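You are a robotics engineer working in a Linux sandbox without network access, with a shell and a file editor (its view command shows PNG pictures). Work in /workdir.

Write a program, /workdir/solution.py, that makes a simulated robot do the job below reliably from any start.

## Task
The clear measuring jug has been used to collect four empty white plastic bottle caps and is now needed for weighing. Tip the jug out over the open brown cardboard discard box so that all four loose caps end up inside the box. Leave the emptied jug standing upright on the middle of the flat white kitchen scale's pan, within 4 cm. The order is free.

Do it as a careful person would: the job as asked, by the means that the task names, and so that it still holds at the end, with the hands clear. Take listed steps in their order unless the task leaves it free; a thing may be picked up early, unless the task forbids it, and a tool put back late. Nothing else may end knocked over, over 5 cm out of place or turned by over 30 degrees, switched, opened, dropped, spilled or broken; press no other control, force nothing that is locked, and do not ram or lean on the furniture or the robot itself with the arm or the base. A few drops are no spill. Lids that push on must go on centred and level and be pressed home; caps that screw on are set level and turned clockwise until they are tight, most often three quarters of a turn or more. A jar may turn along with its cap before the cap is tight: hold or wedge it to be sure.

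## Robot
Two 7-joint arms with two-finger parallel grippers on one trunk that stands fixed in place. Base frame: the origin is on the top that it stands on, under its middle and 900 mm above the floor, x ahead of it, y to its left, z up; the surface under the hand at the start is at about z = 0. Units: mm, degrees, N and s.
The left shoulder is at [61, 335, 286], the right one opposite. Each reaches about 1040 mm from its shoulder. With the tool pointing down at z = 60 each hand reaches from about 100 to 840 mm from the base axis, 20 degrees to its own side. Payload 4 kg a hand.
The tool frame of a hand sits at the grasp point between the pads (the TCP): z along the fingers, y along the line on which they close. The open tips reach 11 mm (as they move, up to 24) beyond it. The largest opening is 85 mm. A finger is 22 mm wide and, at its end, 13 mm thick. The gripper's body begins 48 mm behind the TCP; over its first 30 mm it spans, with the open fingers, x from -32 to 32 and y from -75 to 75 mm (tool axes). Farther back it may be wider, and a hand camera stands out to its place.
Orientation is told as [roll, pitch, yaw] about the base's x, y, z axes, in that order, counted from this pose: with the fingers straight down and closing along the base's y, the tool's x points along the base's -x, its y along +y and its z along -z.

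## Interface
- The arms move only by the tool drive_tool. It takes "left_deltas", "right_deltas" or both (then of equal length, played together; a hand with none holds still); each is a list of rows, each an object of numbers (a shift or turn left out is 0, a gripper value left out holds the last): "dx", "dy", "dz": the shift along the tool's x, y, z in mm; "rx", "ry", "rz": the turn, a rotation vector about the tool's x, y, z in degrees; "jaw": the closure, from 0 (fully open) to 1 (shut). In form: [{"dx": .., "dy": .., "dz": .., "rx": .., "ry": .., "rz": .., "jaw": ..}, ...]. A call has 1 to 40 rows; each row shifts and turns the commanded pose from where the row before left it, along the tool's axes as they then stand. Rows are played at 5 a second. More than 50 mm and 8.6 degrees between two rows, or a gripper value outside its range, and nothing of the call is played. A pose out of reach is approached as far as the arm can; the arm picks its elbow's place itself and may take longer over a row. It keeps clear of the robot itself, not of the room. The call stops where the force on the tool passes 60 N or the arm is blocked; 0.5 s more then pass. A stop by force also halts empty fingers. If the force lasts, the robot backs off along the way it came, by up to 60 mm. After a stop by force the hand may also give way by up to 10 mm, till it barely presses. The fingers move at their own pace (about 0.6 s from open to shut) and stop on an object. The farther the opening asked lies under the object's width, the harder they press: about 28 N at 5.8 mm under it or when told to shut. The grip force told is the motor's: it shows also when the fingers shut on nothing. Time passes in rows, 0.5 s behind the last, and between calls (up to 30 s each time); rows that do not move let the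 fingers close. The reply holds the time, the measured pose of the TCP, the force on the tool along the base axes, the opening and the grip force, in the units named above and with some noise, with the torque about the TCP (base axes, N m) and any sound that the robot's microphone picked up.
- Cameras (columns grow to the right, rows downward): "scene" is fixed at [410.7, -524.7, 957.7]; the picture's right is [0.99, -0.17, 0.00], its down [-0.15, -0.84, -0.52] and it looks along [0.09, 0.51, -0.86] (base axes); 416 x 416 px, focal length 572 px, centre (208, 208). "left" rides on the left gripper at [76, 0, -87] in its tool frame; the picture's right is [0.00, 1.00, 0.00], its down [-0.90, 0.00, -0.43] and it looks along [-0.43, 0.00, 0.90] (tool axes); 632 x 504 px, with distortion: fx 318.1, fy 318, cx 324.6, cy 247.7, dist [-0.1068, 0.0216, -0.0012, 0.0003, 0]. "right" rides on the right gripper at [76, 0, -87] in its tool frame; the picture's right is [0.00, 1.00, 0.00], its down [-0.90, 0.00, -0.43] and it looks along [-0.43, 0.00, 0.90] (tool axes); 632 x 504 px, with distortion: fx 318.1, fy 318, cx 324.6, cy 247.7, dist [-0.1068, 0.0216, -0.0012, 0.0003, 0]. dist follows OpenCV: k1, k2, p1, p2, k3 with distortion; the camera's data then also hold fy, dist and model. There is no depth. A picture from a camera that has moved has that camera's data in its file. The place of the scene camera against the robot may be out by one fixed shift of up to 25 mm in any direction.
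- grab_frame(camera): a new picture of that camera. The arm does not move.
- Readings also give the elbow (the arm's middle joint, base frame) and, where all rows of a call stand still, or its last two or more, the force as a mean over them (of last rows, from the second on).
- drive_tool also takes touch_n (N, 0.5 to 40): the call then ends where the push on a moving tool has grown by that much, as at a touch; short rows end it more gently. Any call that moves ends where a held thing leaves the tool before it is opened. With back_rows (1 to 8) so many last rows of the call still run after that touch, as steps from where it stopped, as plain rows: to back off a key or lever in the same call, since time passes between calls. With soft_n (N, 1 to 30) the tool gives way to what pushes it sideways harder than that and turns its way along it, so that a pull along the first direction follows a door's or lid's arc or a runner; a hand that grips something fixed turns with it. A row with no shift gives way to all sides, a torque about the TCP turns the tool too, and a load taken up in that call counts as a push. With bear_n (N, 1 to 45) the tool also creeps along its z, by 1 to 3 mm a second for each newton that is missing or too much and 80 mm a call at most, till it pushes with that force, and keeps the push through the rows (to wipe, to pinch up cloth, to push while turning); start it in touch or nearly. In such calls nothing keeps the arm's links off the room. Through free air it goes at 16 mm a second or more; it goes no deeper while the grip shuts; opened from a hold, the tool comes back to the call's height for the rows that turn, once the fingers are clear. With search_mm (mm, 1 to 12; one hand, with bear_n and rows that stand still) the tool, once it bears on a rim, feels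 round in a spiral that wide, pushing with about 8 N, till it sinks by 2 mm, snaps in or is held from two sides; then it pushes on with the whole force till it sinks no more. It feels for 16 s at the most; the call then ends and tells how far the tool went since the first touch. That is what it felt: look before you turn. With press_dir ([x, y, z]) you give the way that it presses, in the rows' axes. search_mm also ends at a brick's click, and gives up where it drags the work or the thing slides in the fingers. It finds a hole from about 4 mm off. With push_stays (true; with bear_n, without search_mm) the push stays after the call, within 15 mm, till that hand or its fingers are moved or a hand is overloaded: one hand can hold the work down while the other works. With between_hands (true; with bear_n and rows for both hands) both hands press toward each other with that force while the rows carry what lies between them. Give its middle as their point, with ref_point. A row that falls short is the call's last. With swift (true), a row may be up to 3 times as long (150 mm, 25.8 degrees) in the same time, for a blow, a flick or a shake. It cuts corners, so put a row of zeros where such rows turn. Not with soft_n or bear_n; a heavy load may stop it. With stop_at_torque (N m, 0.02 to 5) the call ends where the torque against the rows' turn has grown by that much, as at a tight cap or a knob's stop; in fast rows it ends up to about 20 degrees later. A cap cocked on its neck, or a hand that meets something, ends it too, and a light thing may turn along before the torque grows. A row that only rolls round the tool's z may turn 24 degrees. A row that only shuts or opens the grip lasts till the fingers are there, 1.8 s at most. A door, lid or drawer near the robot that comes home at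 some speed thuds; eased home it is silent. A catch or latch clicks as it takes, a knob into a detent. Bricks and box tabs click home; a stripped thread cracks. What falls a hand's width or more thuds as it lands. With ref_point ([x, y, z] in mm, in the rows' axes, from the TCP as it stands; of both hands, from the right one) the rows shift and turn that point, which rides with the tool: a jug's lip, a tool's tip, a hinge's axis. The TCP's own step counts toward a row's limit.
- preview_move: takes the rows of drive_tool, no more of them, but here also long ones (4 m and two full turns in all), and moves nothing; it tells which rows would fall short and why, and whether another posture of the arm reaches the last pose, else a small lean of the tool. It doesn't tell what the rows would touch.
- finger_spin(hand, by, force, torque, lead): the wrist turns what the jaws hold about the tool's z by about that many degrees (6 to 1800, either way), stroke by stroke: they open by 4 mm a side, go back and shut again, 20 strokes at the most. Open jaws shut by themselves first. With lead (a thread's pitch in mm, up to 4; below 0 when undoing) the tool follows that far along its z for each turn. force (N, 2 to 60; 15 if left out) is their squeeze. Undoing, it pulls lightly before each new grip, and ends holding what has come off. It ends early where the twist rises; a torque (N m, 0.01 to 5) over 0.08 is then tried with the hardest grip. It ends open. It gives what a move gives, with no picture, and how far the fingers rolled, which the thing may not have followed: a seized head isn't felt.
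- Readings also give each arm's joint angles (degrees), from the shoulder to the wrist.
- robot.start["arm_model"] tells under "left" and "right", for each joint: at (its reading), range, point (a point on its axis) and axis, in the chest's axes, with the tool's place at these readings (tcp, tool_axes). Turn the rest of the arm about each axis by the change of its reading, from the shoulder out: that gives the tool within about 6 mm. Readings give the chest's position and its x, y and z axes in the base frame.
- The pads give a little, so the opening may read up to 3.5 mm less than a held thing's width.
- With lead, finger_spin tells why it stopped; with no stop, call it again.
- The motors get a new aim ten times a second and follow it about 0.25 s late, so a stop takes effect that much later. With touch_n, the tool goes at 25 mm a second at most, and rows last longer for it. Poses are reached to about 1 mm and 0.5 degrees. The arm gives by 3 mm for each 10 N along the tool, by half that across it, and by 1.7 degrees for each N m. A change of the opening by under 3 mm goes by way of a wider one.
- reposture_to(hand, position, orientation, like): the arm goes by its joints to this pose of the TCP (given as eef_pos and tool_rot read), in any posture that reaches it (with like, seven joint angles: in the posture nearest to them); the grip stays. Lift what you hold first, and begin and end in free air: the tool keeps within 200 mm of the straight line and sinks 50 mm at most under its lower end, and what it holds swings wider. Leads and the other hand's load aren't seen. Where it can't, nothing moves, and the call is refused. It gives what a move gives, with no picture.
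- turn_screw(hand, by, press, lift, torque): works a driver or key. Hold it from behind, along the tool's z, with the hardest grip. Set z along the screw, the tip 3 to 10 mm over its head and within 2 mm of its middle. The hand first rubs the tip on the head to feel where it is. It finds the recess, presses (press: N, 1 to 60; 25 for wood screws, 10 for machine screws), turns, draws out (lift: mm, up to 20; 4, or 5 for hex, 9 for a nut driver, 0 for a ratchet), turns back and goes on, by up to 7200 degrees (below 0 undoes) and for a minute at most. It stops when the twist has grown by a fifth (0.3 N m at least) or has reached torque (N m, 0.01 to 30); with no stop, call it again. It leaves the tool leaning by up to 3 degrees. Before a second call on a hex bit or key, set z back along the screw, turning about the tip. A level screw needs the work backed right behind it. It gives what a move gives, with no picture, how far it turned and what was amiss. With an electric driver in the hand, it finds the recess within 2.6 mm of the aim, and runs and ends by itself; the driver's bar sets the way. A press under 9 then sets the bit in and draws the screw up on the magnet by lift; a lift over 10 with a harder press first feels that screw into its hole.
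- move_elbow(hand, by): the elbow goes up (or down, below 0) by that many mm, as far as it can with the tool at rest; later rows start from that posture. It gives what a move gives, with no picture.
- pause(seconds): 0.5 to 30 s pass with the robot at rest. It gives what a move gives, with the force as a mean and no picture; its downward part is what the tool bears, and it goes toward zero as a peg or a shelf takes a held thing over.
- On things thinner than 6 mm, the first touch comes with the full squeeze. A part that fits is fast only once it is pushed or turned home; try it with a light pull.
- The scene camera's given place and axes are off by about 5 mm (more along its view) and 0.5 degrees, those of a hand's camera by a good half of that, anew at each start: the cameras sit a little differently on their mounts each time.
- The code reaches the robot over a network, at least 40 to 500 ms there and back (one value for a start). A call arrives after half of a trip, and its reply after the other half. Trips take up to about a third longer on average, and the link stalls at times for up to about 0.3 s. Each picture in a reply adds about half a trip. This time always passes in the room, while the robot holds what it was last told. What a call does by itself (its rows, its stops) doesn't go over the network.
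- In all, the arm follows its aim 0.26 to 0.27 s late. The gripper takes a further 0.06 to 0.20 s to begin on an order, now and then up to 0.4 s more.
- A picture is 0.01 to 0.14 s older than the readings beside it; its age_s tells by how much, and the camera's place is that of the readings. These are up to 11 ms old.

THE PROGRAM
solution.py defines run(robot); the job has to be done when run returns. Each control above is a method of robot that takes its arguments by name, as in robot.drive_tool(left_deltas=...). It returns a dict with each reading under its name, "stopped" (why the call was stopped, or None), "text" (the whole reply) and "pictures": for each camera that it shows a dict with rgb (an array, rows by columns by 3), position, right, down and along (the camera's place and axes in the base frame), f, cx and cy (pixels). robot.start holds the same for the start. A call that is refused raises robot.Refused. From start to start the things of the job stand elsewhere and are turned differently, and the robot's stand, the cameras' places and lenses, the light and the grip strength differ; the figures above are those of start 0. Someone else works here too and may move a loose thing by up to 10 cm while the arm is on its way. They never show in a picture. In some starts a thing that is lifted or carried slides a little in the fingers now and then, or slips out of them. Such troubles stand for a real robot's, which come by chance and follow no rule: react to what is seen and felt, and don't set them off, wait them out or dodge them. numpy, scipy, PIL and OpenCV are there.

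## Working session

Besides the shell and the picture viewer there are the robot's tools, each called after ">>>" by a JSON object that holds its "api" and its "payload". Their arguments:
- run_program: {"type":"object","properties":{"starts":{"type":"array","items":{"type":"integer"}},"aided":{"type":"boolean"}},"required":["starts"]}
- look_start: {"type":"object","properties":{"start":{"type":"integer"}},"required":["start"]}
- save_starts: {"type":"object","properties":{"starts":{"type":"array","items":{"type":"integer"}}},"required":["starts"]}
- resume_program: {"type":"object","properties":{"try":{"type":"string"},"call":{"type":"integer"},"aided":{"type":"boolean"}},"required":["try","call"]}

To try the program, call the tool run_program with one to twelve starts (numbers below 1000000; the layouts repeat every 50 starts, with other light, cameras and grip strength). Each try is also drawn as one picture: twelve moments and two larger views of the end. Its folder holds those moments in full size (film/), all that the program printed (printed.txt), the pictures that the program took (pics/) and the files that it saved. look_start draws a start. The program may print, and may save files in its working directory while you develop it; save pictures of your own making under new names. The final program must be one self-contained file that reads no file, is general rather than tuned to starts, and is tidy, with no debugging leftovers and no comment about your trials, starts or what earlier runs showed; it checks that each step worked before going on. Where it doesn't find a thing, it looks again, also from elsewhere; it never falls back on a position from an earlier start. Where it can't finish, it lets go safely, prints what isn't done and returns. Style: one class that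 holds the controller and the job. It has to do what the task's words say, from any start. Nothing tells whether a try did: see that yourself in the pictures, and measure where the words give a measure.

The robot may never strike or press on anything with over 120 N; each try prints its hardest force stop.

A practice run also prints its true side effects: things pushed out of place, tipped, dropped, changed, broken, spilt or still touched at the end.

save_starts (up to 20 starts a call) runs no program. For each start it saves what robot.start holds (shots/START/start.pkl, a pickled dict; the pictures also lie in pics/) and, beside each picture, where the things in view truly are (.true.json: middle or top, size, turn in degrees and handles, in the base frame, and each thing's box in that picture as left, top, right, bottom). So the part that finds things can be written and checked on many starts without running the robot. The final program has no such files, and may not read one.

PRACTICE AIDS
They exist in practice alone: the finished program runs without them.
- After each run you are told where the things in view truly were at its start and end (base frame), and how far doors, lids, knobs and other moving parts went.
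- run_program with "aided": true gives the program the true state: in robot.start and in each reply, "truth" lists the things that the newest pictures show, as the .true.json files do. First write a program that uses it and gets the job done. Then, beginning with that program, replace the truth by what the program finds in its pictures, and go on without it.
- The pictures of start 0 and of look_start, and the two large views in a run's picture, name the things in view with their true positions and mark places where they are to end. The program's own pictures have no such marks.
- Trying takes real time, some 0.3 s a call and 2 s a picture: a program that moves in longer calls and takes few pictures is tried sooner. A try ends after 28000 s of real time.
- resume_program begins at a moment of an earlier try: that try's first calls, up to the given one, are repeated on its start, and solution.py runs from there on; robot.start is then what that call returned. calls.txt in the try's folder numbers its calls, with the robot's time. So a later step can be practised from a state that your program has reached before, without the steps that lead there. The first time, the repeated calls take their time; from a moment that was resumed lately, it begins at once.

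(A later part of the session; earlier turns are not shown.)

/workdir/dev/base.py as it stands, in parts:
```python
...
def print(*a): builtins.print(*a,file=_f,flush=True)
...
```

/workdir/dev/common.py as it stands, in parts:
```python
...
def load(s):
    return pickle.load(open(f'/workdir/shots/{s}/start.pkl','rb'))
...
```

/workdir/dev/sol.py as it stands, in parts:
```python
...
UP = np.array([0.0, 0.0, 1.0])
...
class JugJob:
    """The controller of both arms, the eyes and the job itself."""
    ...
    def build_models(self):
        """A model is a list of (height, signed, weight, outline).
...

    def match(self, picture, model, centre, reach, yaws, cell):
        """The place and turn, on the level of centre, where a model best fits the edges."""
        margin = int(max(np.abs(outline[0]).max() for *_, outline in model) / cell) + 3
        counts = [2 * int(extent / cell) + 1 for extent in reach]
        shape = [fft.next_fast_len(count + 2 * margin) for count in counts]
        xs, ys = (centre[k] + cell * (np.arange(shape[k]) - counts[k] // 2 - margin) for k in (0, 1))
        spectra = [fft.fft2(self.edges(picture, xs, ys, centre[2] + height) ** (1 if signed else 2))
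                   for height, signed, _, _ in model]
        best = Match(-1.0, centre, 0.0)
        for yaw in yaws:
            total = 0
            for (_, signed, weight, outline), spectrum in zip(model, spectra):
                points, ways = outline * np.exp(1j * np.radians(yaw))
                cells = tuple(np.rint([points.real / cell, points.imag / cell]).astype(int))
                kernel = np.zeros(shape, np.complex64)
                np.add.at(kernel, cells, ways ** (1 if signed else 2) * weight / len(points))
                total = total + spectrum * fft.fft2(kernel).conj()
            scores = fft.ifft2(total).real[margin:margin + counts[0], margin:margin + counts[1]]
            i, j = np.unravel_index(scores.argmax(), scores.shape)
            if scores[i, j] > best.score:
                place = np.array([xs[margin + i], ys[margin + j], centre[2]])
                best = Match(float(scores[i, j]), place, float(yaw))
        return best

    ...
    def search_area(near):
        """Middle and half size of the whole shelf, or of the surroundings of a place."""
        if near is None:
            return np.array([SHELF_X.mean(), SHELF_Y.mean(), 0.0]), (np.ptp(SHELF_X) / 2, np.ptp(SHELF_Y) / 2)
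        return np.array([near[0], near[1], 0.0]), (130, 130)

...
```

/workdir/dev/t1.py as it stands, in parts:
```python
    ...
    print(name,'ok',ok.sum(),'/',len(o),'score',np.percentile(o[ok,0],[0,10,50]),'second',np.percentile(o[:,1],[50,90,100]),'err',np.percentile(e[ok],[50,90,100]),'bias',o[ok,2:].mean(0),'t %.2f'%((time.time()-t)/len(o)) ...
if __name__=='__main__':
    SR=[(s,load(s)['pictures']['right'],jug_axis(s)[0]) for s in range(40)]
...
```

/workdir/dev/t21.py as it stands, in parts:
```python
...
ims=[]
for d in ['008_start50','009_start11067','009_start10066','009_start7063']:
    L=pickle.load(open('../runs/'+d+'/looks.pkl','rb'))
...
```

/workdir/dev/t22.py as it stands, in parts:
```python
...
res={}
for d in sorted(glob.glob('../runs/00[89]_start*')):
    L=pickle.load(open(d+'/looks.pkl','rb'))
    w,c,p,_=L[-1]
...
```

>>> {"api": "run_program", "payload": {"starts": [100,101,102,103,104,105,156,107,108,109]}}

```text
start 100: the program ran to its end; ended at 77 s after 46 calls; force stops 0; side effects: none; picture: runs/013_start100/film.png
truly, at the start (base frame, mm): measuring jug middle [557.0, -64.0, 73.0], turned -171.0 degrees; delivery carton middle [369.0, 186.0, 75.0], turned -92.0 degrees; kitchen scale pan top [448.0, -255.0, 18.0], turned -90.0 degrees; bottle cap middle [587.0, -40.0, 12.0], turned -79.0 degrees; bottle cap middle [593.0, -78.0, 12.0], turned -83.0 degrees; bottle cap middle [548.0, -46.0, 12.0], turned -83.0 degrees; bottle cap middle [555.0, -85.0, 12.0], turned -80.0 degrees; bottle cap middle [444.0, -403.0, 190.0], turned -93.0 degrees; bottle cap middle [445.0, 425.0, 196.0], turned -80.0 degrees; bottle cap middle [515.0, -397.0, 190.0], turned -90.0 degrees; bottle cap middle [524.0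, 428.0, 196.0], turned -110.0 degrees; bottle cap middle [442.0, -502.0, 190.0], turned -92.0 degrees; bottle cap middle [440.0, 512.0, 196.0], turned -95.0 degrees; green tea bottle middle [444.0, -403.0, 97.0], turned -93.0 degrees; bottle cap middle [604.0, 432.0, 196.0], turned -60.0 degrees; kitchen scale tare button middle [344.0, -310.0, 19.0], slid to -0.0 (shut 0.0, open 2.0)
truly, at the end (base frame, mm): measuring jug middle [464.0, -252.0, 91.0], turned 6.0 degrees; delivery carton middle [369.0, 186.0, 75.0], turned -92.0 degrees; kitchen scale pan top [448.0, -255.0, 18.0], turned -90.0 degrees; bottle cap middle [313.0, 90.0, 25.0], turned -18.0 degrees; bottle cap middle [418.0, 135.0, 14.0], turned 112.0 degrees; bottle cap middle [401.0, 171.0, 14.0], turned 41.0 degrees; bottle cap middle [395.0, 87.0, 14.0], turned -152.0 degrees; bottle cap middle [444.0, -403.0, 190.0], turned -93.0 degrees; bottle cap middle [515.0, -397.0, 190.0], turned -90.0 degrees; bottle cap middle [588.0, -406.0, 190.0], turned -88.0 degrees; kitchen scale middle [430.0, -255.0, 9.0], turned -90.0 degrees; green tea bottle middle [444.0, -403.0, 97.0], turned -93.0 degrees; green tea bottle middle [515.0, -397.0, 97.0], turned -90.0 degrees; kitchen scale tare button middle [344.0, -310.0, 19.0], slid to -0.0 (shut 0.0, open 2.0); green tea bottle middle [588.0, -406.0, 97.0], turned -88.0 degrees; green tea bottle middle [442.0, -502.0, 97.0], turned -92.0 degrees
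truly, parts that move: kitchen scale tare button slides from 0 (shut) to 2 (open) mm: -0 at the start, -0 to -0 on the way, -0 at the end; green power key slides from 0 (shut) to 4 (open) mm: -0 at the start, -0 to -0 on the way, -0 at the end; clear ticket flap turns from 0 (shut) to 105 (open) degrees: -0 at the start, -0 to -0 on the way, -0 at the end
layout 0 fault ('survey', (60, -70))
Setback: the right arm was stopped: stopped in row 8 (right hand): the arm was blocked (forearm on something outside); the commanded pose is now the measured one
Done: the four caps are in the box and the empty jug stands on the scale.

start 101: the program ran to its end; ended at 130 s after 60 calls; force stops 0; side effects: none; picture: runs/013_start101/film.png
truly, at the start (base frame, mm): measuring jug middle [436.0, 70.0, 73.0], turned -168.0 degrees; delivery carton middle [428.0, 297.0, 75.0], turned -178.0 degrees; kitchen scale pan top [448.0, -205.0, 18.0], turned -90.0 degrees; bottle cap middle [465.0, 96.0, 12.0], turned -77.0 degrees; bottle cap middle [473.0, 58.0, 12.0], turned -80.0 degrees; bottle cap middle [427.0, 88.0, 12.0], turned -80.0 degrees; bottle cap middle [435.0, 50.0, 12.0], turned -77.0 degrees; bottle cap middle [444.0, -353.0, 190.0], turned -93.0 degrees; bottle cap middle [515.0, -347.0, 190.0], turned -90.0 degrees; bottle cap middle [445.0, 475.0, 196.0], turned -80.0 degrees; bottle cap middle [588.0, -356.0, 190.0], turned -88.0 degrees; kitchen scale middle [430.0, -205.0, 9.0], turned -90.0 degrees; kitchen scale tare button middle [344.0, -260.0, 19.0], slid to -0.0 (shut 0.0, open 2.0); green tea bottle middle [444.0, -353.0, 97.0], turned -93.0 degrees; bottle cap middle [524.0, 478.0, 196.0], turned -110.0 degrees; bottle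 cap middle [442.0, -452.0, 190.0], turned -92.0 degrees
truly, at the end (base frame, mm): measuring jug middle [461.0, -202.0, 91.0], turned 8.0 degrees; delivery carton middle [428.0, 297.0, 75.0], turned -178.0 degrees; kitchen scale pan top [448.0, -205.0, 18.0], turned -90.0 degrees; bottle cap middle [432.0, 299.0, 14.0], turned -35.0 degrees; bottle cap middle [412.0, 253.0, 14.0], turned -51.0 degrees; bottle cap middle [412.0, 253.0, 34.0], turned -4.0 degrees; bottle cap middle [408.0, 221.0, 25.0], turned -178.0 degrees; bottle cap middle [444.0, -353.0, 190.0], turned -93.0 degrees; bottle cap middle [515.0, -347.0, 190.0], turned -90.0 degrees; bottle cap middle [588.0, -356.0, 190.0], turned -88.0 degrees; kitchen scale middle [430.0, -205.0, 9.0], turned -90.0 degrees; green tea bottle middle [444.0, -353.0, 97.0], turned -93.0 degrees; green tea bottle middle [515.0, -347.0, 97.0], turned -90.0 degrees; kitchen scale tare button middle [344.0, -260.0, 19.0], slid to -0.0 (shut 0.0, open 2.0); green tea bottle middle [588.0, -356.0, 97.0], turned -88.0 degrees; green tea bottle middle [442.0, -452.0, 97.0], turned -92.0 degrees
truly, parts that move: kitchen scale tare button slides from 0 (shut) to 2 (open) mm: -0 at the start, -0 to -0 on the way, -0 at the end; green power key slides from 0 (shut) to 4 (open) mm: -0 at the start, -0 to -0 on the way, -0 at the end; clear ticket flap turns from 0 (shut) to 105 (open) degrees: -0 at the start, -0 to -0 on the way, -0 at the end
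layout 32 fault None
Setback: only 3 caps show in the box
The empty jug stands on the scale; 3 caps can be told apart in the box.

start 102: the program ran to its end; ended at 107 s after 65 calls; force stops 0; side effects: none; picture: runs/013_start102/film.png
truly, at the start (base frame, mm): measuring jug middle [364.0, 13.0, 73.0], turned 3.0 degrees; delivery carton middle [462.0, 248.0, 75.0], turned -90.0 degrees; kitchen scale pan top [448.0, -205.0, 18.0], turned -90.0 degrees; bottle cap middle [331.0, -9.0, 12.0], turned 94.0 degrees; bottle cap middle [329.0, 31.0, 12.0], turned 91.0 degrees; bottle cap middle [370.0, -6.0, 12.0], turned 91.0 degrees; bottle cap middle [368.0, 33.0, 12.0], turned 94.0 degrees; bottle cap middle [444.0, -353.0, 190.0], turned -93.0 degrees; bottle cap middle [515.0, -347.0, 190.0], turned -90.0 degrees; bottle cap middle [445.0, 475.0, 196.0], turned -80.0 degrees; bottle cap middle [588.0, -356.0, 190.0], turned -88.0 degrees; kitchen scale middle [430.0, -205.0, 9.0], turned -90.0 degrees; bottle cap middle [524.0, 478.0, 196.0], turned -110.0 degrees; green tea bottle middle [444.0, -353.0, 97.0], turned -93.0 degrees; kitchen scale tare button middle [344.0, -260.0, 19.0], slid to -0.0 (shut 0.0, open 2.0); bottle cap middle [442.0, -452.0, 190.0], turned -92.0 degrees
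truly, at the end (base frame, mm): measuring jug middle [432.0, -203.0, 91.0], turned 164.0 degrees; delivery carton middle [462.0, 248.0, 75.0], turned -90.0 degrees; kitchen scale pan top [448.0, -205.0, 18.0], turned -90.0 degrees; bottle cap middle [535.0, 212.0, 25.0], turned -97.0 degrees; bottle cap middle [404.0, 174.0, 14.0], turned 82.0 degrees; bottle cap middle [407.0, 143.0, 25.0], turned -165.0 degrees; bottle cap middle [500.0, 173.0, 14.0], turned -160.0 degrees; bottle cap middle [444.0, -353.0, 190.0], turned -93.0 degrees; bottle cap middle [515.0, -347.0, 190.0], turned -90.0 degrees; bottle cap middle [588.0, -356.0, 190.0], turned -88.0 degrees; kitchen scale middle [430.0, -205.0, 9.0], turned -90.0 degrees; green tea bottle middle [444.0, -353.0, 97.0], turned -93.0 degrees; green tea bottle middle [515.0, -347.0, 97.0], turned -90.0 degrees; bottle cap middle [442.0, -452.0, 190.0], turned -92.0 degrees; kitchen scale tare button middle [344.0, -260.0, 19.0], slid to -0.0 (shut 0.0, open 2.0); green tea bottle middle [588.0, -356.0, 97.0], turned -88.0 degrees
truly, parts that move: kitchen scale tare button slides from 0 (shut) to 2 (open) mm: -0 at the start, -0 to -0 on the way, -0 at the end; green power key slides from 0 (shut) to 4 (open) mm: -0 at the start, -0 to -0 on the way, -0 at the end; clear ticket flap turns from 0 (shut) to 105 (open) degrees: -0 at the start, -0 to -0 on the way, -0 at the end
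layout 6 fault ('offpan', (15, 35))
Setback: the jug stands off the middle of the pan
Done: the four caps are in the box and the empty jug stands on the scale.

start 103: the program ran to its end; ended at 71 s after 40 calls; force stops 0; side effects: none; picture: runs/013_start103/film.png
truly, at the start (base frame, mm): measuring jug middle [370.0, 7.0, 73.0], turned 3.0 degrees; delivery carton middle [432.0, 299.0, 75.0], turned -88.0 degrees; kitchen scale pan top [398.0, -155.0, 18.0], turned -90.0 degrees; bottle cap middle [337.0, -15.0, 12.0], turned 94.0 degrees; bottle cap middle [335.0, 25.0, 12.0], turned 91.0 degrees; bottle cap middle [376.0, -13.0, 12.0], turned 91.0 degrees; bottle cap middle [374.0, 26.0, 12.0], turned 94.0 degrees; bottle cap middle [465.0, -297.0, 190.0], turned -90.0 degrees; bottle cap middle [394.0, -303.0, 190.0], turned -93.0 degrees; bottle cap middle [538.0, -306.0, 190.0], turned -88.0 degrees; green tea bottle middle [465.0, -297.0, 97.0], turned -90.0 degrees; bottle cap middle [465.0, -404.0, 190.0], turned -89.0 degrees; bottle cap middle [392.0, -402.0, 190.0], turned -92.0 degrees; bottle cap middle [395.0, 525.0, 196.0], turned -80.0 degrees; green tea bottle middle [394.0, -303.0, 97.0], turned -93.0 degrees; bottle cap middle [539.0, -405.0, 190.0], turned -91.0 degrees
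truly, at the end (base frame, mm): measuring jug middle [382.0, -151.0, 91.0], turned 179.0 degrees; delivery carton middle [432.0, 299.0, 75.0], turned -88.0 degrees; kitchen scale pan top [398.0, -155.0, 18.0], turned -90.0 degrees; bottle cap middle [483.0, 205.0, 14.0], turned 148.0 degrees; bottle cap middle [483.0, 265.0, 14.0], turned 14.0 degrees; bottle cap middle [434.0, 234.0, 14.0], turned -36.0 degrees; bottle cap middle [377.0, 214.0, 14.0], turned 89.0 degrees; bottle cap middle [394.0, -303.0, 190.0], turned -93.0 degrees; bottle cap middle [465.0, -297.0, 190.0], turned -90.0 degrees; bottle cap middle [538.0, -306.0, 190.0], turned -88.0 degrees; kitchen scale middle [380.0, -155.0, 9.0], turned -90.0 degrees; green tea bottle middle [394.0, -303.0, 97.0], turned -93.0 degrees; green tea bottle middle [465.0, -297.0, 97.0], turned -90.0 degrees; kitchen scale tare button middle [294.0, -210.0, 19.0], slid to -0.0 (shut 0.0, open 2.0); green tea bottle middle [538.0, -306.0, 97.0], turned -88.0 degrees; green tea bottle middle [392.0, -402.0, 97.0], turned -92.0 degrees
truly, parts that move: green power key slides from 0 (shut) to 4 (open) mm: -0 at the start, -0 to -0 on the way, -0 at the end; kitchen scale tare button slides from 0 (shut) to 2 (open) mm: -0 at the start, -0 to -0 on the way, -0 at the end; clear ticket flap turns from 0 (shut) to 105 (open) degrees: -0 at the start, -0 to -0 on the way, -0 at the end
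layout 28 fault None
Done: the four caps are in the box and the empty jug stands on the scale.

start 104: the program ran to its end; ended at 73 s after 40 calls; force stops 0; side effects: none; picture: runs/013_start104/film.png
truly, at the start (base frame, mm): measuring jug middle [508.0, 69.0, 73.0], turned -178.0 degrees; delivery carton middle [512.0, 298.0, 75.0], turned -90.0 degrees; kitchen scale pan top [498.0, -155.0, 18.0], turned -90.0 degrees; bottle cap middle [541.0, 90.0, 12.0], turned -86.0 degrees; bottle cap middle [543.0, 51.0, 12.0], turned -89.0 degrees; bottle cap middle [502.0, 89.0, 12.0], turned -89.0 degrees; bottle cap middle [504.0, 50.0, 12.0], turned -87.0 degrees; bottle cap middle [494.0, -303.0, 190.0], turned -93.0 degrees; bottle cap middle [565.0, -297.0, 190.0], turned -90.0 degrees; bottle cap middle [492.0, -402.0, 190.0], turned -92.0 degrees; kitchen scale tare button middle [394.0, -210.0, 19.0], slid to -0.0 (shut 0.0, open 2.0); green tea bottle middle [494.0, -303.0, 97.0], turned -93.0 degrees; bottle cap middle [638.0, -306.0, 190.0], turned -88.0 degrees; kitchen scale middle [480.0, -155.0, 9.0], turned -90.0 degrees; bottle cap middle [565.0, -404.0, 190.0], turned -89.0 degrees; green tea bottle middle [565.0, -297.0, 97.0], turned -90.0 degrees
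truly, at the end (base frame, mm): measuring jug middle [511.0, -151.0, 91.0], turned -4.0 degrees; delivery carton middle [512.0, 298.0, 75.0], turned -90.0 degrees; kitchen scale pan top [498.0, -155.0, 18.0], turned -90.0 degrees; bottle cap middle [536.0, 203.0, 14.0], turned -139.0 degrees; bottle cap middle [505.0, 273.0, 14.0], turned 86.0 degrees; bottle cap middle [460.0, 248.0, 14.0], turned 176.0 degrees; bottle cap middle [550.0, 277.0, 14.0], turned 129.0 degrees; bottle cap middle [494.0, -303.0, 190.0], turned -93.0 degrees; bottle cap middle [565.0, -297.0, 190.0], turned -90.0 degrees; bottle cap middle [638.0, -306.0, 190.0], turned -88.0 degrees; kitchen scale middle [480.0, -155.0, 9.0], turned -90.0 degrees; green tea bottle middle [494.0, -303.0, 97.0], turned -93.0 degrees; green tea bottle middle [565.0, -297.0, 97.0], turned -90.0 degrees; kitchen scale tare button middle [394.0, -210.0, 19.0], slid to -0.0 (shut 0.0, open 2.0); green tea bottle middle [638.0, -306.0, 97.0], turned -88.0 degrees; green tea bottle middle [492.0, -402.0, 97.0], turned -92.0 degrees
truly, parts that move: kitchen scale tare button slides from 0 (shut) to 2 (open) mm: -0 at the start, -0 to -0 on the way, -0 at the end; green power key slides from 0 (shut) to 4 (open) mm: -0 at the start, -0 to -0 on the way, -0 at the end; clear ticket flap turns from 0 (shut) to 105 (open) degrees: -0 at the start, -0 to -0 on the way, -0 at the end
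layout 36 fault None
Done: the four caps are in the box and the empty jug stands on the scale.

start 105: the program ran to its end; ended at 117 s after 79 calls; force stops 0; side effects: none; picture: runs/013_start105/film.png
truly, at the start (base frame, mm): measuring jug middle [429.0, 0.0, 73.0], turned -12.0 degrees; delivery carton middle [442.0, 242.0, 75.0], turned 86.0 degrees; kitchen scale pan top [448.0, -205.0, 18.0], turned -90.0 degrees; bottle cap middle [392.0, -12.0, 12.0], turned 79.0 degrees; bottle cap middle [400.0, 26.0, 12.0], turned 76.0 degrees; bottle cap middle [430.0, -20.0, 12.0], turned 76.0 degrees; bottle cap middle [438.0, 18.0, 12.0], turned 79.0 degrees; bottle cap middle [444.0, -353.0, 190.0], turned -93.0 degrees; bottle cap middle [445.0, 475.0, 196.0], turned -80.0 degrees; bottle cap middle [515.0, -347.0, 190.0], turned -90.0 degrees; bottle cap middle [524.0, 478.0, 196.0], turned -110.0 degrees; bottle cap middle [442.0, -452.0, 190.0], turned -92.0 degrees; clear ticket flap middle [233.0, 95.0, -3.0], turned to -0.0 degrees (shut 0.0, open 105.0); bottle cap middle [440.0, 562.0, 196.0], turned -95.0 degrees; green tea bottle middle [444.0, -353.0, 97.0], turned -93.0 degrees; price ticket middle [270.0, 77.0, -25.0], turned -90.0 degrees
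truly, at the end (base frame, mm): measuring jug middle [434.0, -200.0, 91.0], turned 164.0 degrees; delivery carton middle [442.0, 242.0, 75.0], turned 86.0 degrees; kitchen scale pan top [448.0, -205.0, 18.0], turned -90.0 degrees; bottle cap middle [472.0, -191.0, 30.0], turned -104.0 degrees; bottle cap middle [462.0, -228.0, 30.0], turned -109.0 degrees; bottle cap middle [434.0, -181.0, 30.0], turned -108.0 degrees; bottle cap middle [425.0, -219.0, 30.0], turned -104.0 degrees; green power key middle [345.0, 646.0, 320.0], slid to -0.0 (shut 0.0, open 4.0); bottle cap middle [445.0, 475.0, 196.0], turned -80.0 degrees; bottle cap middle [524.0, 478.0, 196.0], turned -110.0 degrees; bottle cap middle [440.0, 562.0, 196.0], turned -95.0 degrees
truly, parts that move: clear ticket flap turns from 0 (shut) to 105 (open) degrees: -0 at the start, -0 to -0 on the way, -0 at the end; green power key slides from 0 (shut) to 4 (open) mm: -0 at the start, -0 to -0 on the way, -0 at the end; kitchen scale tare button slides from 0 (shut) to 2 (open) mm: -0 at the start, -0 to -0 on the way, -0 at the end
layout 7 fault ('nopour',)
Setback: the jug is not where it was expected
Setback: the right hand fell short of its aim
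Setback: the right hand fell short of its aim
Setback: the right hand fell short of its aim
Setback: the right hand fell short of its aim
Setback: the right hand fell short of its aim
Setback: the right hand fell short of its aim
Setback: the right hand fell short of its aim
Not done: the emptied jug does not stand on the middle of the scale.

start 156: the program ran to its end; ended at 77 s after 42 calls; force stops 0; side effects: none; picture: runs/013_start156/film.png
truly, at the start (base frame, mm): measuring jug middle [560.0, 0.0, 73.0], turned 12.0 degrees; delivery carton middle [512.0, 248.0, 75.0], turned -90.0 degrees; kitchen scale pan top [498.0, -205.0, 18.0], turned -90.0 degrees; bottle cap middle [531.0, -26.0, 12.0], turned 104.0 degrees; bottle cap middle [523.0, 12.0, 12.0], turned 100.0 degrees; bottle cap middle [569.0, -18.0, 12.0], turned 100.0 degrees; bottle cap middle [561.0, 20.0, 12.0], turned 103.0 degrees; bottle cap middle [494.0, -353.0, 190.0], turned -93.0 degrees; bottle cap middle [565.0, -347.0, 190.0], turned -90.0 degrees; kitchen scale tare button middle [394.0, -260.0, 19.0], slid to -0.0 (shut 0.0, open 2.0); bottle cap middle [492.0, -452.0, 190.0], turned -92.0 degrees; green tea bottle middle [494.0, -353.0, 97.0], turned -93.0 degrees; kitchen scale middle [480.0, -205.0, 9.0], turned -90.0 degrees; bottle cap middle [638.0, -356.0, 190.0], turned -88.0 degrees; price ticket middle [320.0, -188.0, -25.0], turned -90.0 degrees; bottle cap middle [495.0, 475.0, 196.0], turned -80.0 degrees
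truly, at the end (base frame, mm): measuring jug middle [486.0, -202.0, 91.0], turned -168.0 degrees; delivery carton middle [512.0, 248.0, 75.0], turned -90.0 degrees; kitchen scale pan top [498.0, -205.0, 18.0], turned -90.0 degrees; bottle cap middle [570.0, 213.0, 14.0], turned -122.0 degrees; bottle cap middle [504.0, 213.0, 14.0], turned -45.0 degrees; bottle cap middle [455.0, 198.0, 25.0], turned -137.0 degrees; bottle cap middle [491.0, 248.0, 22.0], turned 77.0 degrees; bottle cap middle [494.0, -353.0, 190.0], turned -93.0 degrees; bottle cap middle [565.0, -347.0, 190.0], turned -90.0 degrees; bottle cap middle [638.0, -356.0, 190.0], turned -88.0 degrees; kitchen scale middle [480.0, -205.0, 9.0], turned -90.0 degrees; green tea bottle middle [494.0, -353.0, 97.0], turned -93.0 degrees; green tea bottle middle [565.0, -347.0, 97.0], turned -90.0 degrees; kitchen scale tare button middle [394.0, -260.0, 19.0], slid to -0.0 (shut 0.0, open 2.0); green tea bottle middle [638.0, -356.0, 97.0], turned -88.0 degrees; green power key middle [395.0, 646.0, 320.0], slid to -0.0 (shut 0.0, open 4.0)
truly, parts that move: kitchen scale tare button slides from 0 (shut) to 2 (open) mm: -0 at the start, -0 to -0 on the way, -0 at the end; green power key slides from 0 (shut) to 4 (open) mm: -0 at the start, -0 to -0 on the way, -0 at the end; clear ticket flap turns from 0 (shut) to 105 (open) degrees: -0 at the start, -0 to -0 on the way, -0 at the end
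layout 10 fault None
Done: the four caps are in the box and the empty jug stands on the scale.

start 107: the program ran to its end; ended at 69 s after 40 calls; force stops 0; side effects: none; picture: runs/013_start107/film.png
truly, at the start (base frame, mm): measuring jug middle [435.0, -15.0, 73.0], turned 180.0 degrees; delivery carton middle [408.0, 238.0, 75.0], turned -118.0 degrees; kitchen scale pan top [448.0, -205.0, 18.0], turned -90.0 degrees; bottle cap middle [469.0, 5.0, 12.0], turned -89.0 degrees; bottle cap middle [469.0, -35.0, 12.0], turned -92.0 degrees; bottle cap middle [430.0, 4.0, 12.0], turned -92.0 degrees; bottle cap middle [430.0, -35.0, 12.0], turned -89.0 degrees; bottle cap middle [444.0, -353.0, 190.0], turned -93.0 degrees; bottle cap middle [515.0, -347.0, 190.0], turned -90.0 degrees; bottle cap middle [588.0, -356.0, 190.0], turned -88.0 degrees; bottle cap middle [442.0, -452.0, 190.0], turned -92.0 degrees; green tea bottle middle [444.0, -353.0, 97.0], turned -93.0 degrees; bottle cap middle [445.0, 475.0, 196.0], turned -80.0 degrees; kitchen scale tare button middle [344.0, -260.0, 19.0], slid to -0.0 (shut 0.0, open 2.0); kitchen scale middle [430.0, -205.0, 9.0], turned -90.0 degrees; bottle cap middle [515.0, -454.0, 190.0], turned -89.0 degrees
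truly, at the end (base frame, mm): measuring jug middle [466.0, -200.0, 91.0], turned 1.0 degrees; delivery carton middle [408.0, 238.0, 75.0], turned -118.0 degrees; kitchen scale pan top [448.0, -205.0, 18.0], turned -90.0 degrees; bottle cap middle [320.0, 208.0, 25.0], turned 38.0 degrees; bottle cap middle [388.0, 191.0, 14.0], turned -78.0 degrees; bottle cap middle [423.0, 212.0, 14.0], turned 14.0 degrees; bottle cap middle [419.0, 160.0, 14.0], turned 112.0 degrees; bottle cap middle [444.0, -353.0, 190.0], turned -93.0 degrees; bottle cap middle [515.0, -347.0, 190.0], turned -90.0 degrees; bottle cap middle [588.0, -356.0, 190.0], turned -88.0 degrees; kitchen scale middle [430.0, -205.0, 9.0], turned -90.0 degrees; green tea bottle middle [444.0, -353.0, 97.0], turned -93.0 degrees; green tea bottle middle [515.0, -347.0, 97.0], turned -90.0 degrees; bottle cap middle [442.0, -452.0, 190.0], turned -92.0 degrees; kitchen scale tare button middle [344.0, -260.0, 19.0], slid to -0.0 (shut 0.0, open 2.0); green tea bottle middle [588.0, -356.0, 97.0], turned -88.0 degrees
truly, parts that move: kitchen scale tare button slides from 0 (shut) to 2 (open) mm: -0 at the start, -0 to -0 on the way, -0 at the end; green power key slides from 0 (shut) to 4 (open) mm: -0 at the start, -0 to -0 on the way, -0 at the end; clear ticket flap turns from 0 (shut) to 105 (open) degrees: -0 at the start, -0 to -0 on the way, -0 at the end
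layout 16 fault None
Done: the four caps are in the box and the empty jug stands on the scale.

start 108: the program ran to its end; ended at 67 s after 40 calls; force stops 0; side effects: none; picture: runs/013_start108/film.png
truly, at the start (base frame, mm): measuring jug middle [497.0, -29.0, 73.0], turned 173.0 degrees; delivery carton middle [417.0, 287.0, 75.0], turned -176.0 degrees; kitchen scale pan top [448.0, -205.0, 18.0], turned -90.0 degrees; bottle cap middle [534.0, -14.0, 12.0], turned -96.0 degrees; bottle cap middle [529.0, -53.0, 12.0], turned -99.0 degrees; bottle cap middle [495.0, -9.0, 12.0], turned -99.0 degrees; bottle cap middle [490.0, -48.0, 12.0], turned -96.0 degrees; bottle cap middle [444.0, -353.0, 190.0], turned -93.0 degrees; bottle cap middle [515.0, -347.0, 190.0], turned -90.0 degrees; bottle cap middle [588.0, -356.0, 190.0], turned -88.0 degrees; bottle cap middle [445.0, 475.0, 196.0], turned -80.0 degrees; kitchen scale middle [430.0, -205.0, 9.0], turned -90.0 degrees; bottle cap middle [442.0, -452.0, 190.0], turned -92.0 degrees; green tea bottle middle [444.0, -353.0, 97.0], turned -93.0 degrees; kitchen scale tare button middle [344.0, -260.0, 19.0], slid to -0.0 (shut 0.0, open 2.0); clear ticket flap middle [233.0, 95.0, -3.0], turned to -0.0 degrees (shut 0.0, open 105.0)
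truly, at the end (base frame, mm): measuring jug middle [460.0, -204.0, 91.0], turned -9.0 degrees; delivery carton middle [417.0, 287.0, 75.0], turned -176.0 degrees; kitchen scale pan top [448.0, -205.0, 18.0], turned -90.0 degrees; bottle cap middle [468.0, 260.0, 23.0], turned -19.0 degrees; bottle cap middle [324.0, 216.0, 14.0], turned 170.0 degrees; bottle cap middle [319.0, 284.0, 14.0], turned -118.0 degrees; bottle cap middle [441.0, 279.0, 14.0], turned -49.0 degrees; bottle cap middle [444.0, -353.0, 190.0], turned -93.0 degrees; bottle cap middle [515.0, -347.0, 190.0], turned -90.0 degrees; bottle cap middle [588.0, -356.0, 190.0], turned -88.0 degrees; kitchen scale middle [430.0, -205.0, 9.0], turned -90.0 degrees; green tea bottle middle [444.0, -353.0, 97.0], turned -93.0 degrees; green tea bottle middle [515.0, -347.0, 97.0], turned -90.0 degrees; kitchen scale tare button middle [344.0, -260.0, 19.0], slid to -0.0 (shut 0.0, open 2.0); green tea bottle middle [588.0, -356.0, 97.0], turned -88.0 degrees; green power key middle [345.0, 646.0, 320.0], slid to -0.0 (shut 0.0, open 4.0)
truly, parts that move: kitchen scale tare button slides from 0 (shut) to 2 (open) mm: -0 at the start, -0 to -0 on the way, -0 at the end; clear ticket flap turns from 0 (shut) to 105 (open) degrees: -0 at the start, -0 to -0 on the way, -0 at the end; green power key slides from 0 (shut) to 4 (open) mm: -0 at the start, -0 to -0 on the way, -0 at the end
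layout 22 fault None
Done: the four caps are in the box and the empty jug stands on the scale.

start 109: the program ran to its end; ended at 90 s after 44 calls; force stops 0; side effects: none; picture: runs/013_start109/film.png
truly, at the start (base frame, mm): measuring jug middle [413.0, -65.0, 73.0], turned 3.0 degrees; delivery carton middle [536.0, 209.0, 75.0], turned 171.0 degrees; kitchen scale pan top [498.0, -255.0, 18.0], turned -90.0 degrees; bottle cap middle [380.0, -87.0, 12.0], turned 94.0 degrees; bottle cap middle [378.0, -47.0, 12.0], turned 91.0 degrees; bottle cap middle [419.0, -85.0, 12.0], turned 91.0 degrees; bottle cap middle [417.0, -46.0, 12.0], turned 94.0 degrees; bottle cap middle [494.0, -403.0, 190.0], turned -93.0 degrees; bottle cap middle [495.0, 425.0, 196.0], turned -80.0 degrees; bottle cap middle [565.0, -397.0, 190.0], turned -90.0 degrees; bottle cap middle [574.0, 428.0, 196.0], turned -110.0 degrees; kitchen scale tare button middle [394.0, -310.0, 19.0], slid to -0.0 (shut 0.0, open 2.0); clear ticket flap middle [283.0, 45.0, -3.0], turned to -0.0 degrees (shut 0.0, open 105.0); kitchen scale middle [480.0, -255.0, 9.0], turned -90.0 degrees; green tea bottle middle [494.0, -403.0, 97.0], turned -93.0 degrees; bottle cap middle [492.0, -502.0, 190.0], turned -92.0 degrees
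truly, at the end (base frame, mm): measuring jug middle [484.0, -248.0, 91.0], turned -179.0 degrees; delivery carton middle [536.0, 209.0, 75.0], turned 171.0 degrees; kitchen scale pan top [498.0, -255.0, 18.0], turned -90.0 degrees; bottle cap middle [531.0, 155.0, 14.0], turned 6.0 degrees; bottle cap middle [515.0, 154.0, 26.0], turned 3.0 degrees; bottle cap middle [458.0, 227.0, 14.0], turned 27.0 degrees; bottle cap middle [629.0, 237.0, 14.0], turned -4.0 degrees; green power key middle [395.0, 596.0, 320.0], slid to -0.0 (shut 0.0, open 4.0); bottle cap middle [495.0, 425.0, 196.0], turned -80.0 degrees; bottle cap middle [490.0, 512.0, 196.0], turned -95.0 degrees; bottle cap middle [574.0, 428.0, 196.0], turned -110.0 degrees; bottle cap middle [494.0, -403.0, 190.0], turned -93.0 degrees
truly, parts that move: kitchen scale tare button slides from 0 (shut) to 2 (open) mm: -0 at the start, -0 to -0 on the way, -0 at the end; clear ticket flap turns from 0 (shut) to 105 (open) degrees: -0 at the start, -0 to -0 on the way, -0 at the end; green power key slides from 0 (shut) to 4 (open) mm: -0 at the start, -0 to -0 on the way, -0 at the end
layout 5 fault ('place',)
Setback: the jug's wall is not between the fingers
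Done: the four caps are in the box and the empty jug stands on the scale.
```

```bash
cd /workdir/runs; grep -v "^   " 013_start100/trace.txt | head -8 | cut -c1-260; echo; grep -v "^   " 013_start105/trace.txt | tail -32 | head -16 | cut -c1-330; echo; tail -42 013_start102/trace.txt | cut -c1-170
```

```text
 look 0 left
find_jug<find_jug r t 9.5 [419, -28, 430] Fz 0.7 w 85.2 0.0 q [37, 23, -5, 55, 2, 102, 138] el 674
 look 1 right
FAULT ('survey', (60, -70))
find_handle<find_handle r t 13.5 [594, -118, 355] Fz 0.4 w 85.2 0.1 q [21, 39, -2, 42, 1, 99, 158] el 612 the right forearm leant on something, up to 54 N hardest press of base, trunk or arm so far: 44 N stopped in row 8 (right hand): the arm was blocked (fore
grip r t 14.7 [594, -118, 354] Fz -0.4 w 51.1 0.0 q [21, 39, -2, 42, 1, 99, 158] el 612 the right forearm leant on something, up to 6 N hardest press of base, trunk or arm so far: 44 N
withdraw<attempt r t 15.4 [594, -118, 354] Fz -0.3 w 51.1 0.1 q [21, 39, -2, 42, 1, 99, 158] el 612 the right forearm leant on something, up to 6 N hardest press of base, trunk or arm so far: 44 N
 look 2 left

grip r t 79.8 [420, 107, 429] Fz -0.1 w 51.2 0.1 q [50, 43, -1, 19, 1, 118, 129] el 592
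withdraw<attempt r t 80.7 [420, 107, 429] Fz 0.5 w 51.2 0.1 q [50, 43, -1, 19, 1, 118, 129] el 592
 look 17 left
find_jug<find_jug r t 82.7 [419, -30, 429] Fz 0.1 w 51.2 0.1 q [38, 22, -3, 56, 0, 102, 140] el 675
 look 18 right
find_jug<find_jug r t 86.1 [422, 117, 431] Fz -0.1 w 51.2 0.1 q [52, 44, 8, 18, -6, 117, 130] el 588 right hand out of reach, approached as far as the arm can: row 5 (row 5: joint 6 at its end (1 is at the shoulder); short by 24.0 mm and 2.0 degrees)
grip r t 87.0 [422, 117, 431] Fz 0.2 w 51.2 0.0 q [52, 44, 8, 18, -6, 117, 130] el 588
withdraw<attempt r t 88.0 [422, 117, 431] Fz 0.1 w 51.2 0.1 q [52, 44, 8, 18, -6, 117, 130] el 588
 look 19 left
find_jug<find_jug r t 90.1 [418, -31, 430] Fz -0.8 w 51.2 0.0 q [45, 22, 10, 56, -4, 102, 143] el 674
 look 20 right
find_jug<find_jug r t 93.5 [420, 116, 431] Fz 0.1 w 51.2 0.0 q [52, 44, 7, 17, -5, 118, 130] el 585 right hand out of reach, approached as far as the arm can: row 5 (row 5: joint 6 at its end (1 is at the shoulder); short by 25.0 mm and 1.0 degrees)
grip r t 94.4 [420, 116, 431] Fz 0.0 w 51.2 0.1 q [52, 44, 7, 17, -5, 118, 130] el 588
withdraw<attempt r t 95.3 [420, 116, 431] Fz 0.2 w 51.2 0.0 q [52, 44, 7, 17, -5, 118, 130] el 588
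 look 21 left
find_jug<find_jug r t 97.5 [420, -31, 429] Fz 0.2 w 51.2 0.1 q [44, 22, 8, 56, -3, 101, 143] el 675

grip r t 69.6 [460, -128, 305] Fz 0.1 w 51.2 0.1 q [42, 22, 20, 81, -4, 81, -28] el 676
withdraw<attempt r t 70.4 [460, -128, 305] Fz 0.4 w 51.2 0.0 q [43, 22, 20, 81, -4, 81, -28] el 676
 look 13 left
    see_box Box(place=array([459., 254.,   0.]), size=array([264., 186.]), yaw=90.0)
find_jug<find_jug r t 76.5 [420, -29, 430] Fz 0.6 w 51.2 0.1 q [30, 23, -17, 55, 7, 102, 136] el 670
 look 14 right
    scale_model 0.81 [ 448. -208.   18.] 0.0
    foot_model 0.35 [ 467.5 -193.     0. ] 0.0
    foot_model 0.92 [ 463. -187.   18.] 0.0
find_handle<find_handle r t 80.7 [464, -187, 359] Fz 0.5 w 51.2 0.1 q [11, 16, -12, 78, 4, 86, 157] el 690
 look 15 right
    foot_model 0.30 [ 514.  -263.5    0. ] 0.0
    foot_model 0.98 [ 463.  -185.5   18. ] 0.0
    rim_model 0.64 [ 464.  -188.5   18. ] 165.0
    grip_side -275
pick_up<work r t 87.5 [465, -130, 303] Fz 0.1 w 51.2 0.0 q [34, 22, 8, 80, 0, 80, -31] el 676
pick_up<work r t 88.7 [469, -130, 209] Fz 0.0 w 51.2 0.2 q [33, 26, 8, 91, 0, 65, -32] el 663
 look 16 right
    foot_model 0.31 [ 503.5 -269.5    0. ] 0.0
    foot_model 0.94 [ 458.5 -184.    18. ] 0.0
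pick_up<work r t 92.5 [463, -128, 131] Fz -0.4 w 51.2 0.1 q [34, 32, 7, 98, 0, 52, -32] el 643
 look 17 right
    foot_model 0.29 [ 443.5 -191.5    0. ] 0.0
    foot_model 0.77 [ 457.  -185.5   18. ] 0.0
grip r t 93.9 [463, -128, 132] Fz 0.6 w 3.8 30.0 q [33, 32, 7, 98, 0, 52, -32] el 642
pick_up<work r t 95.3 [464, -128, 165] Fz -1.5 w 3.8 29.8 q [34, 29, 7, 96, 0, 57, -32] el 655
pick_up<work r t 96.9 [463, -130, 304] Fz -2.1 w 3.3 29.3 q [34, 21, 7, 81, 1, 80, -32] el 679
put_on_scale<work r t 97.8 [453, -111, 305] Fz -1.7 w 3.3 29.1 q [36, 22, 7, 80, 1, 81, -35] el 676
find_scale<find_scale r t 98.5 [453, -111, 305] Fz -1.9 w 3.3 29.6 q [36, 22, 7, 80, 1, 81, -34] el 676
 look 18 right
    scale_model 0.78 [ 444. -206.   18.] 0.0
put_on_scale<work r t 99.9 [448, -148, 305] Fz -1.6 w 3.3 29.7 q [32, 18, 7, 85, 1, 79, -31] el 684
put_on_scale<work r t 101.2 [451, -149, 174] Fz -1.4 w 3.3 29.7 q [32, 26, 7, 100, 1, 57, -31] el 664
 look 19 right
    scale_model 0.58 [ 444. -206.   18.] 0.0
set_down<set_down r t 104.3 [449, -151, 137] Fz -0.5 w 3.3 29.8 q [31, 29, 6, 103, 1, 50, -31] el 655 stopped in row 12 (right hand): the force on the tool changed by as 
grip r t 105.5 [450, -151, 137] Fz -0.4 w 51.2 0.0 q [31, 29, 6, 103, 0, 50, -31] el 655
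withdraw<set_down r t 107.2 [450, -152, 306] Fz -0.4 w 51.2 0.1 q [32, 18, 7, 85, 2, 79, -31] el 688
 look 20 right
    scale_model 0.81 [ 444. -206.   18.] 0.0
    foot_model 0.36 [ 438. -215.    0.] 0.0
    foot_model 0.91 [ 444.  -207.5   18. ] 0.0
```

View /workdir/runs/013_start105/film.png

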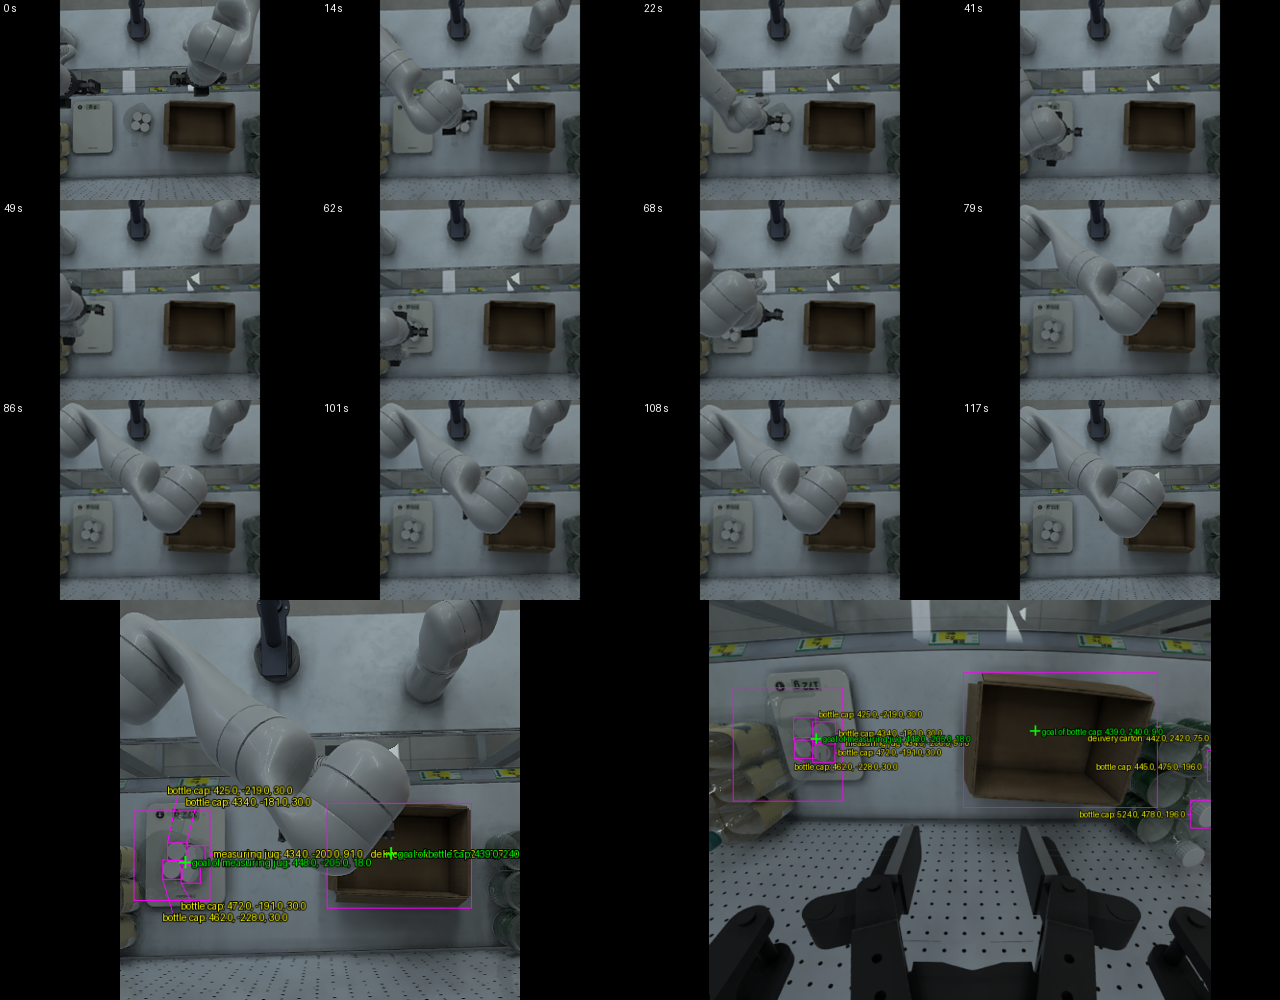

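```bash
cd /workdir/dev; cat > t23.py <<'E'
import pickle,glob,numpy as np,sys,re,inspect,textwrap
sys.path.insert(0,'.')
import sol
from sol import *
from common import views,taxis
from multiprocessing import Pool
j=JugJob.__new__(JugJob); j.build_models()
src=textwrap.dedent(inspect.getsource(JugJob.match)).replace('def match','def smap').replace("    for yaw in yaws:","    M=-np.ones(counts)\n    for yaw in yaws:").replace("        i, j = np.unr","        M=np.maximum(M,scores)\n        i, j = np.unr").replace("return best","return M,xs[margin:margin+counts[0]],ys[margin:margin+counts[1]]")
exec(src,sol.__dict__); JugJob.smap=sol.smap
comb=j.caps_model+j.foot_model
cases=[]
for d in sorted(glob.glob('../runs/00[89]_start*')+glob.glob('../runs/01[23]_start*')):
    L=pickle.load(open(d+'/looks.pkl','rb'))
    for i,(w,c,p,_) in enumerate(L):
        if c!='right': continue
        if w.startswith('find_jug') or w.startswith('pick_up') or i==len(L)-1 or (w.startswith('find_handle')):
            cases.append((d[8:],i,w.split('<')[0],p))
def one(c):
    d,i,w,p=c
    centre,reach=j.search_area(None)
    out=[]
    Ms=[j.smap(p,comb,centre+h*UP,reach,range(0,90,10),1.5) for h in (0,18)]
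    k=int(Ms[1][0].max()>Ms[0][0].max())
    M=np.maximum(Ms[0][0],Ms[1][0]); xs,ys=Ms[0][1:]
    a,b=np.unravel_index(M.argmax(),M.shape)
    far=np.hypot(xs[:,None]-xs[a],ys[None]-ys[b])>70
    M2=np.where(far,M,-1); a2,b2=np.unravel_index(M2.argmax(),M.shape)
    mid=np.hypot(xs[:,None]-xs[a],ys[None]-ys[b])>22
    return d,i,w,round(float(M.max()),2),(int(xs[a]),int(ys[b])),round(float(M2.max()),2),(int(xs[a2]),int(ys[b2])),round(float(M[mid&~far].max()),2)
if __name__=='__main__':
    with Pool(4) as P: R=P.map(one,cases)
    for w in sorted({r[2] for r in R}):
        rs=[r for r in R if r[2]==w]
        print(w,len(rs),'best',np.percentile([r[3] for r in rs],[0,10,50,100]),'false',np.percentile([r[5] for r in rs],[50,90,100]),'near',np.percentile([r[7] for r in rs],[50,90,100]))
        for r in sorted(rs,key=lambda r:r[3]-r[5])[:4]: print('   ',r)
    print([r for r in R if r[0]=='009_start7063'][-1])
E
nproc; time python t23.py
```

```text
2
find_handle 41 best [0.94 1.   1.08 1.16] false [0.56 0.62 0.65] near [0.57 0.61 0.69]
    ('009_start5061', 2, 'find_handle', 0.94, (334, -16), 0.65, (620, -311), 0.52)
    ('009_start9065', 2, 'find_handle', 0.95, (506, -17), 0.57, (530, -338), 0.52)
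    ('009_start11067', 2, 'find_handle', 1.0, (346, -85), 0.6, (610, -364), 0.57)
    ('013_start103', 2, 'find_handle', 1.07, (355, 5), 0.65, (637, -277), 0.51)
find_jug 50 best [0.87 0.92 1.01 1.13] false [0.515 0.55  0.61 ] near [0.55 0.61 0.67]
    ('009_start9065', 1, 'find_jug', 0.87, (505, -17), 0.54, (589, 510), 0.56)
    ('012_start22078', 1, 'find_jug', 0.99, (415, 12), 0.61, (500, -377), 0.58)
    ('013_start105', 14, 'find_jug', 0.92, (448, -202), 0.53, (677, 152), 0.54)
    ('013_start105', 22, 'find_jug', 0.9, (448, -202), 0.5, (688, -202), 0.53)
pick_up 88 best [0.81 0.87 1.   1.12] false [0.47 0.51 0.63] near [0.56  0.633 0.73 ]
    ('009_start7063', 4, 'pick_up', 0.81, (460, -55), 0.5, (542, -230), 0.57)
    ('009_start11067', 4, 'pick_up', 0.84, (346, -86), 0.5, (575, -332), 0.48)
    ('013_start102', 4, 'pick_up', 0.83, (352, 12), 0.49, (619, -94), 0.48)
    ('013_start102', 17, 'pick_up', 0.85, (457, -185), 0.5, (325, -271), 0.46)
put_on_scale 38 best [0.9  0.94 0.99 1.03] false [0.54  0.586 0.61 ] near [0.34 0.37 0.4 ]
    ('009_start7063', 13, 'put_on_scale', 0.9, (395, -259), 0.58, (463, -391), 0.4)
    ('009_start8064', 11, 'put_on_scale', 0.91, (448, -149), 0.58, (265, -368), 0.31)
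    ('013_start102', 20, 'put_on_scale', 0.93, (443, -208), 0.6, (511, -332), 0.35)
    ('008_start56', 11, 'put_on_scale', 0.96, (517, -212), 0.58, (322, -419), 0.35)
('009_start7063', 13, 'put_on_scale', 0.9, (395, -259), 0.58, (463, -391), 0.4)
real	1m57.077s
user	3m30.194s
sys	0m12.066s
```

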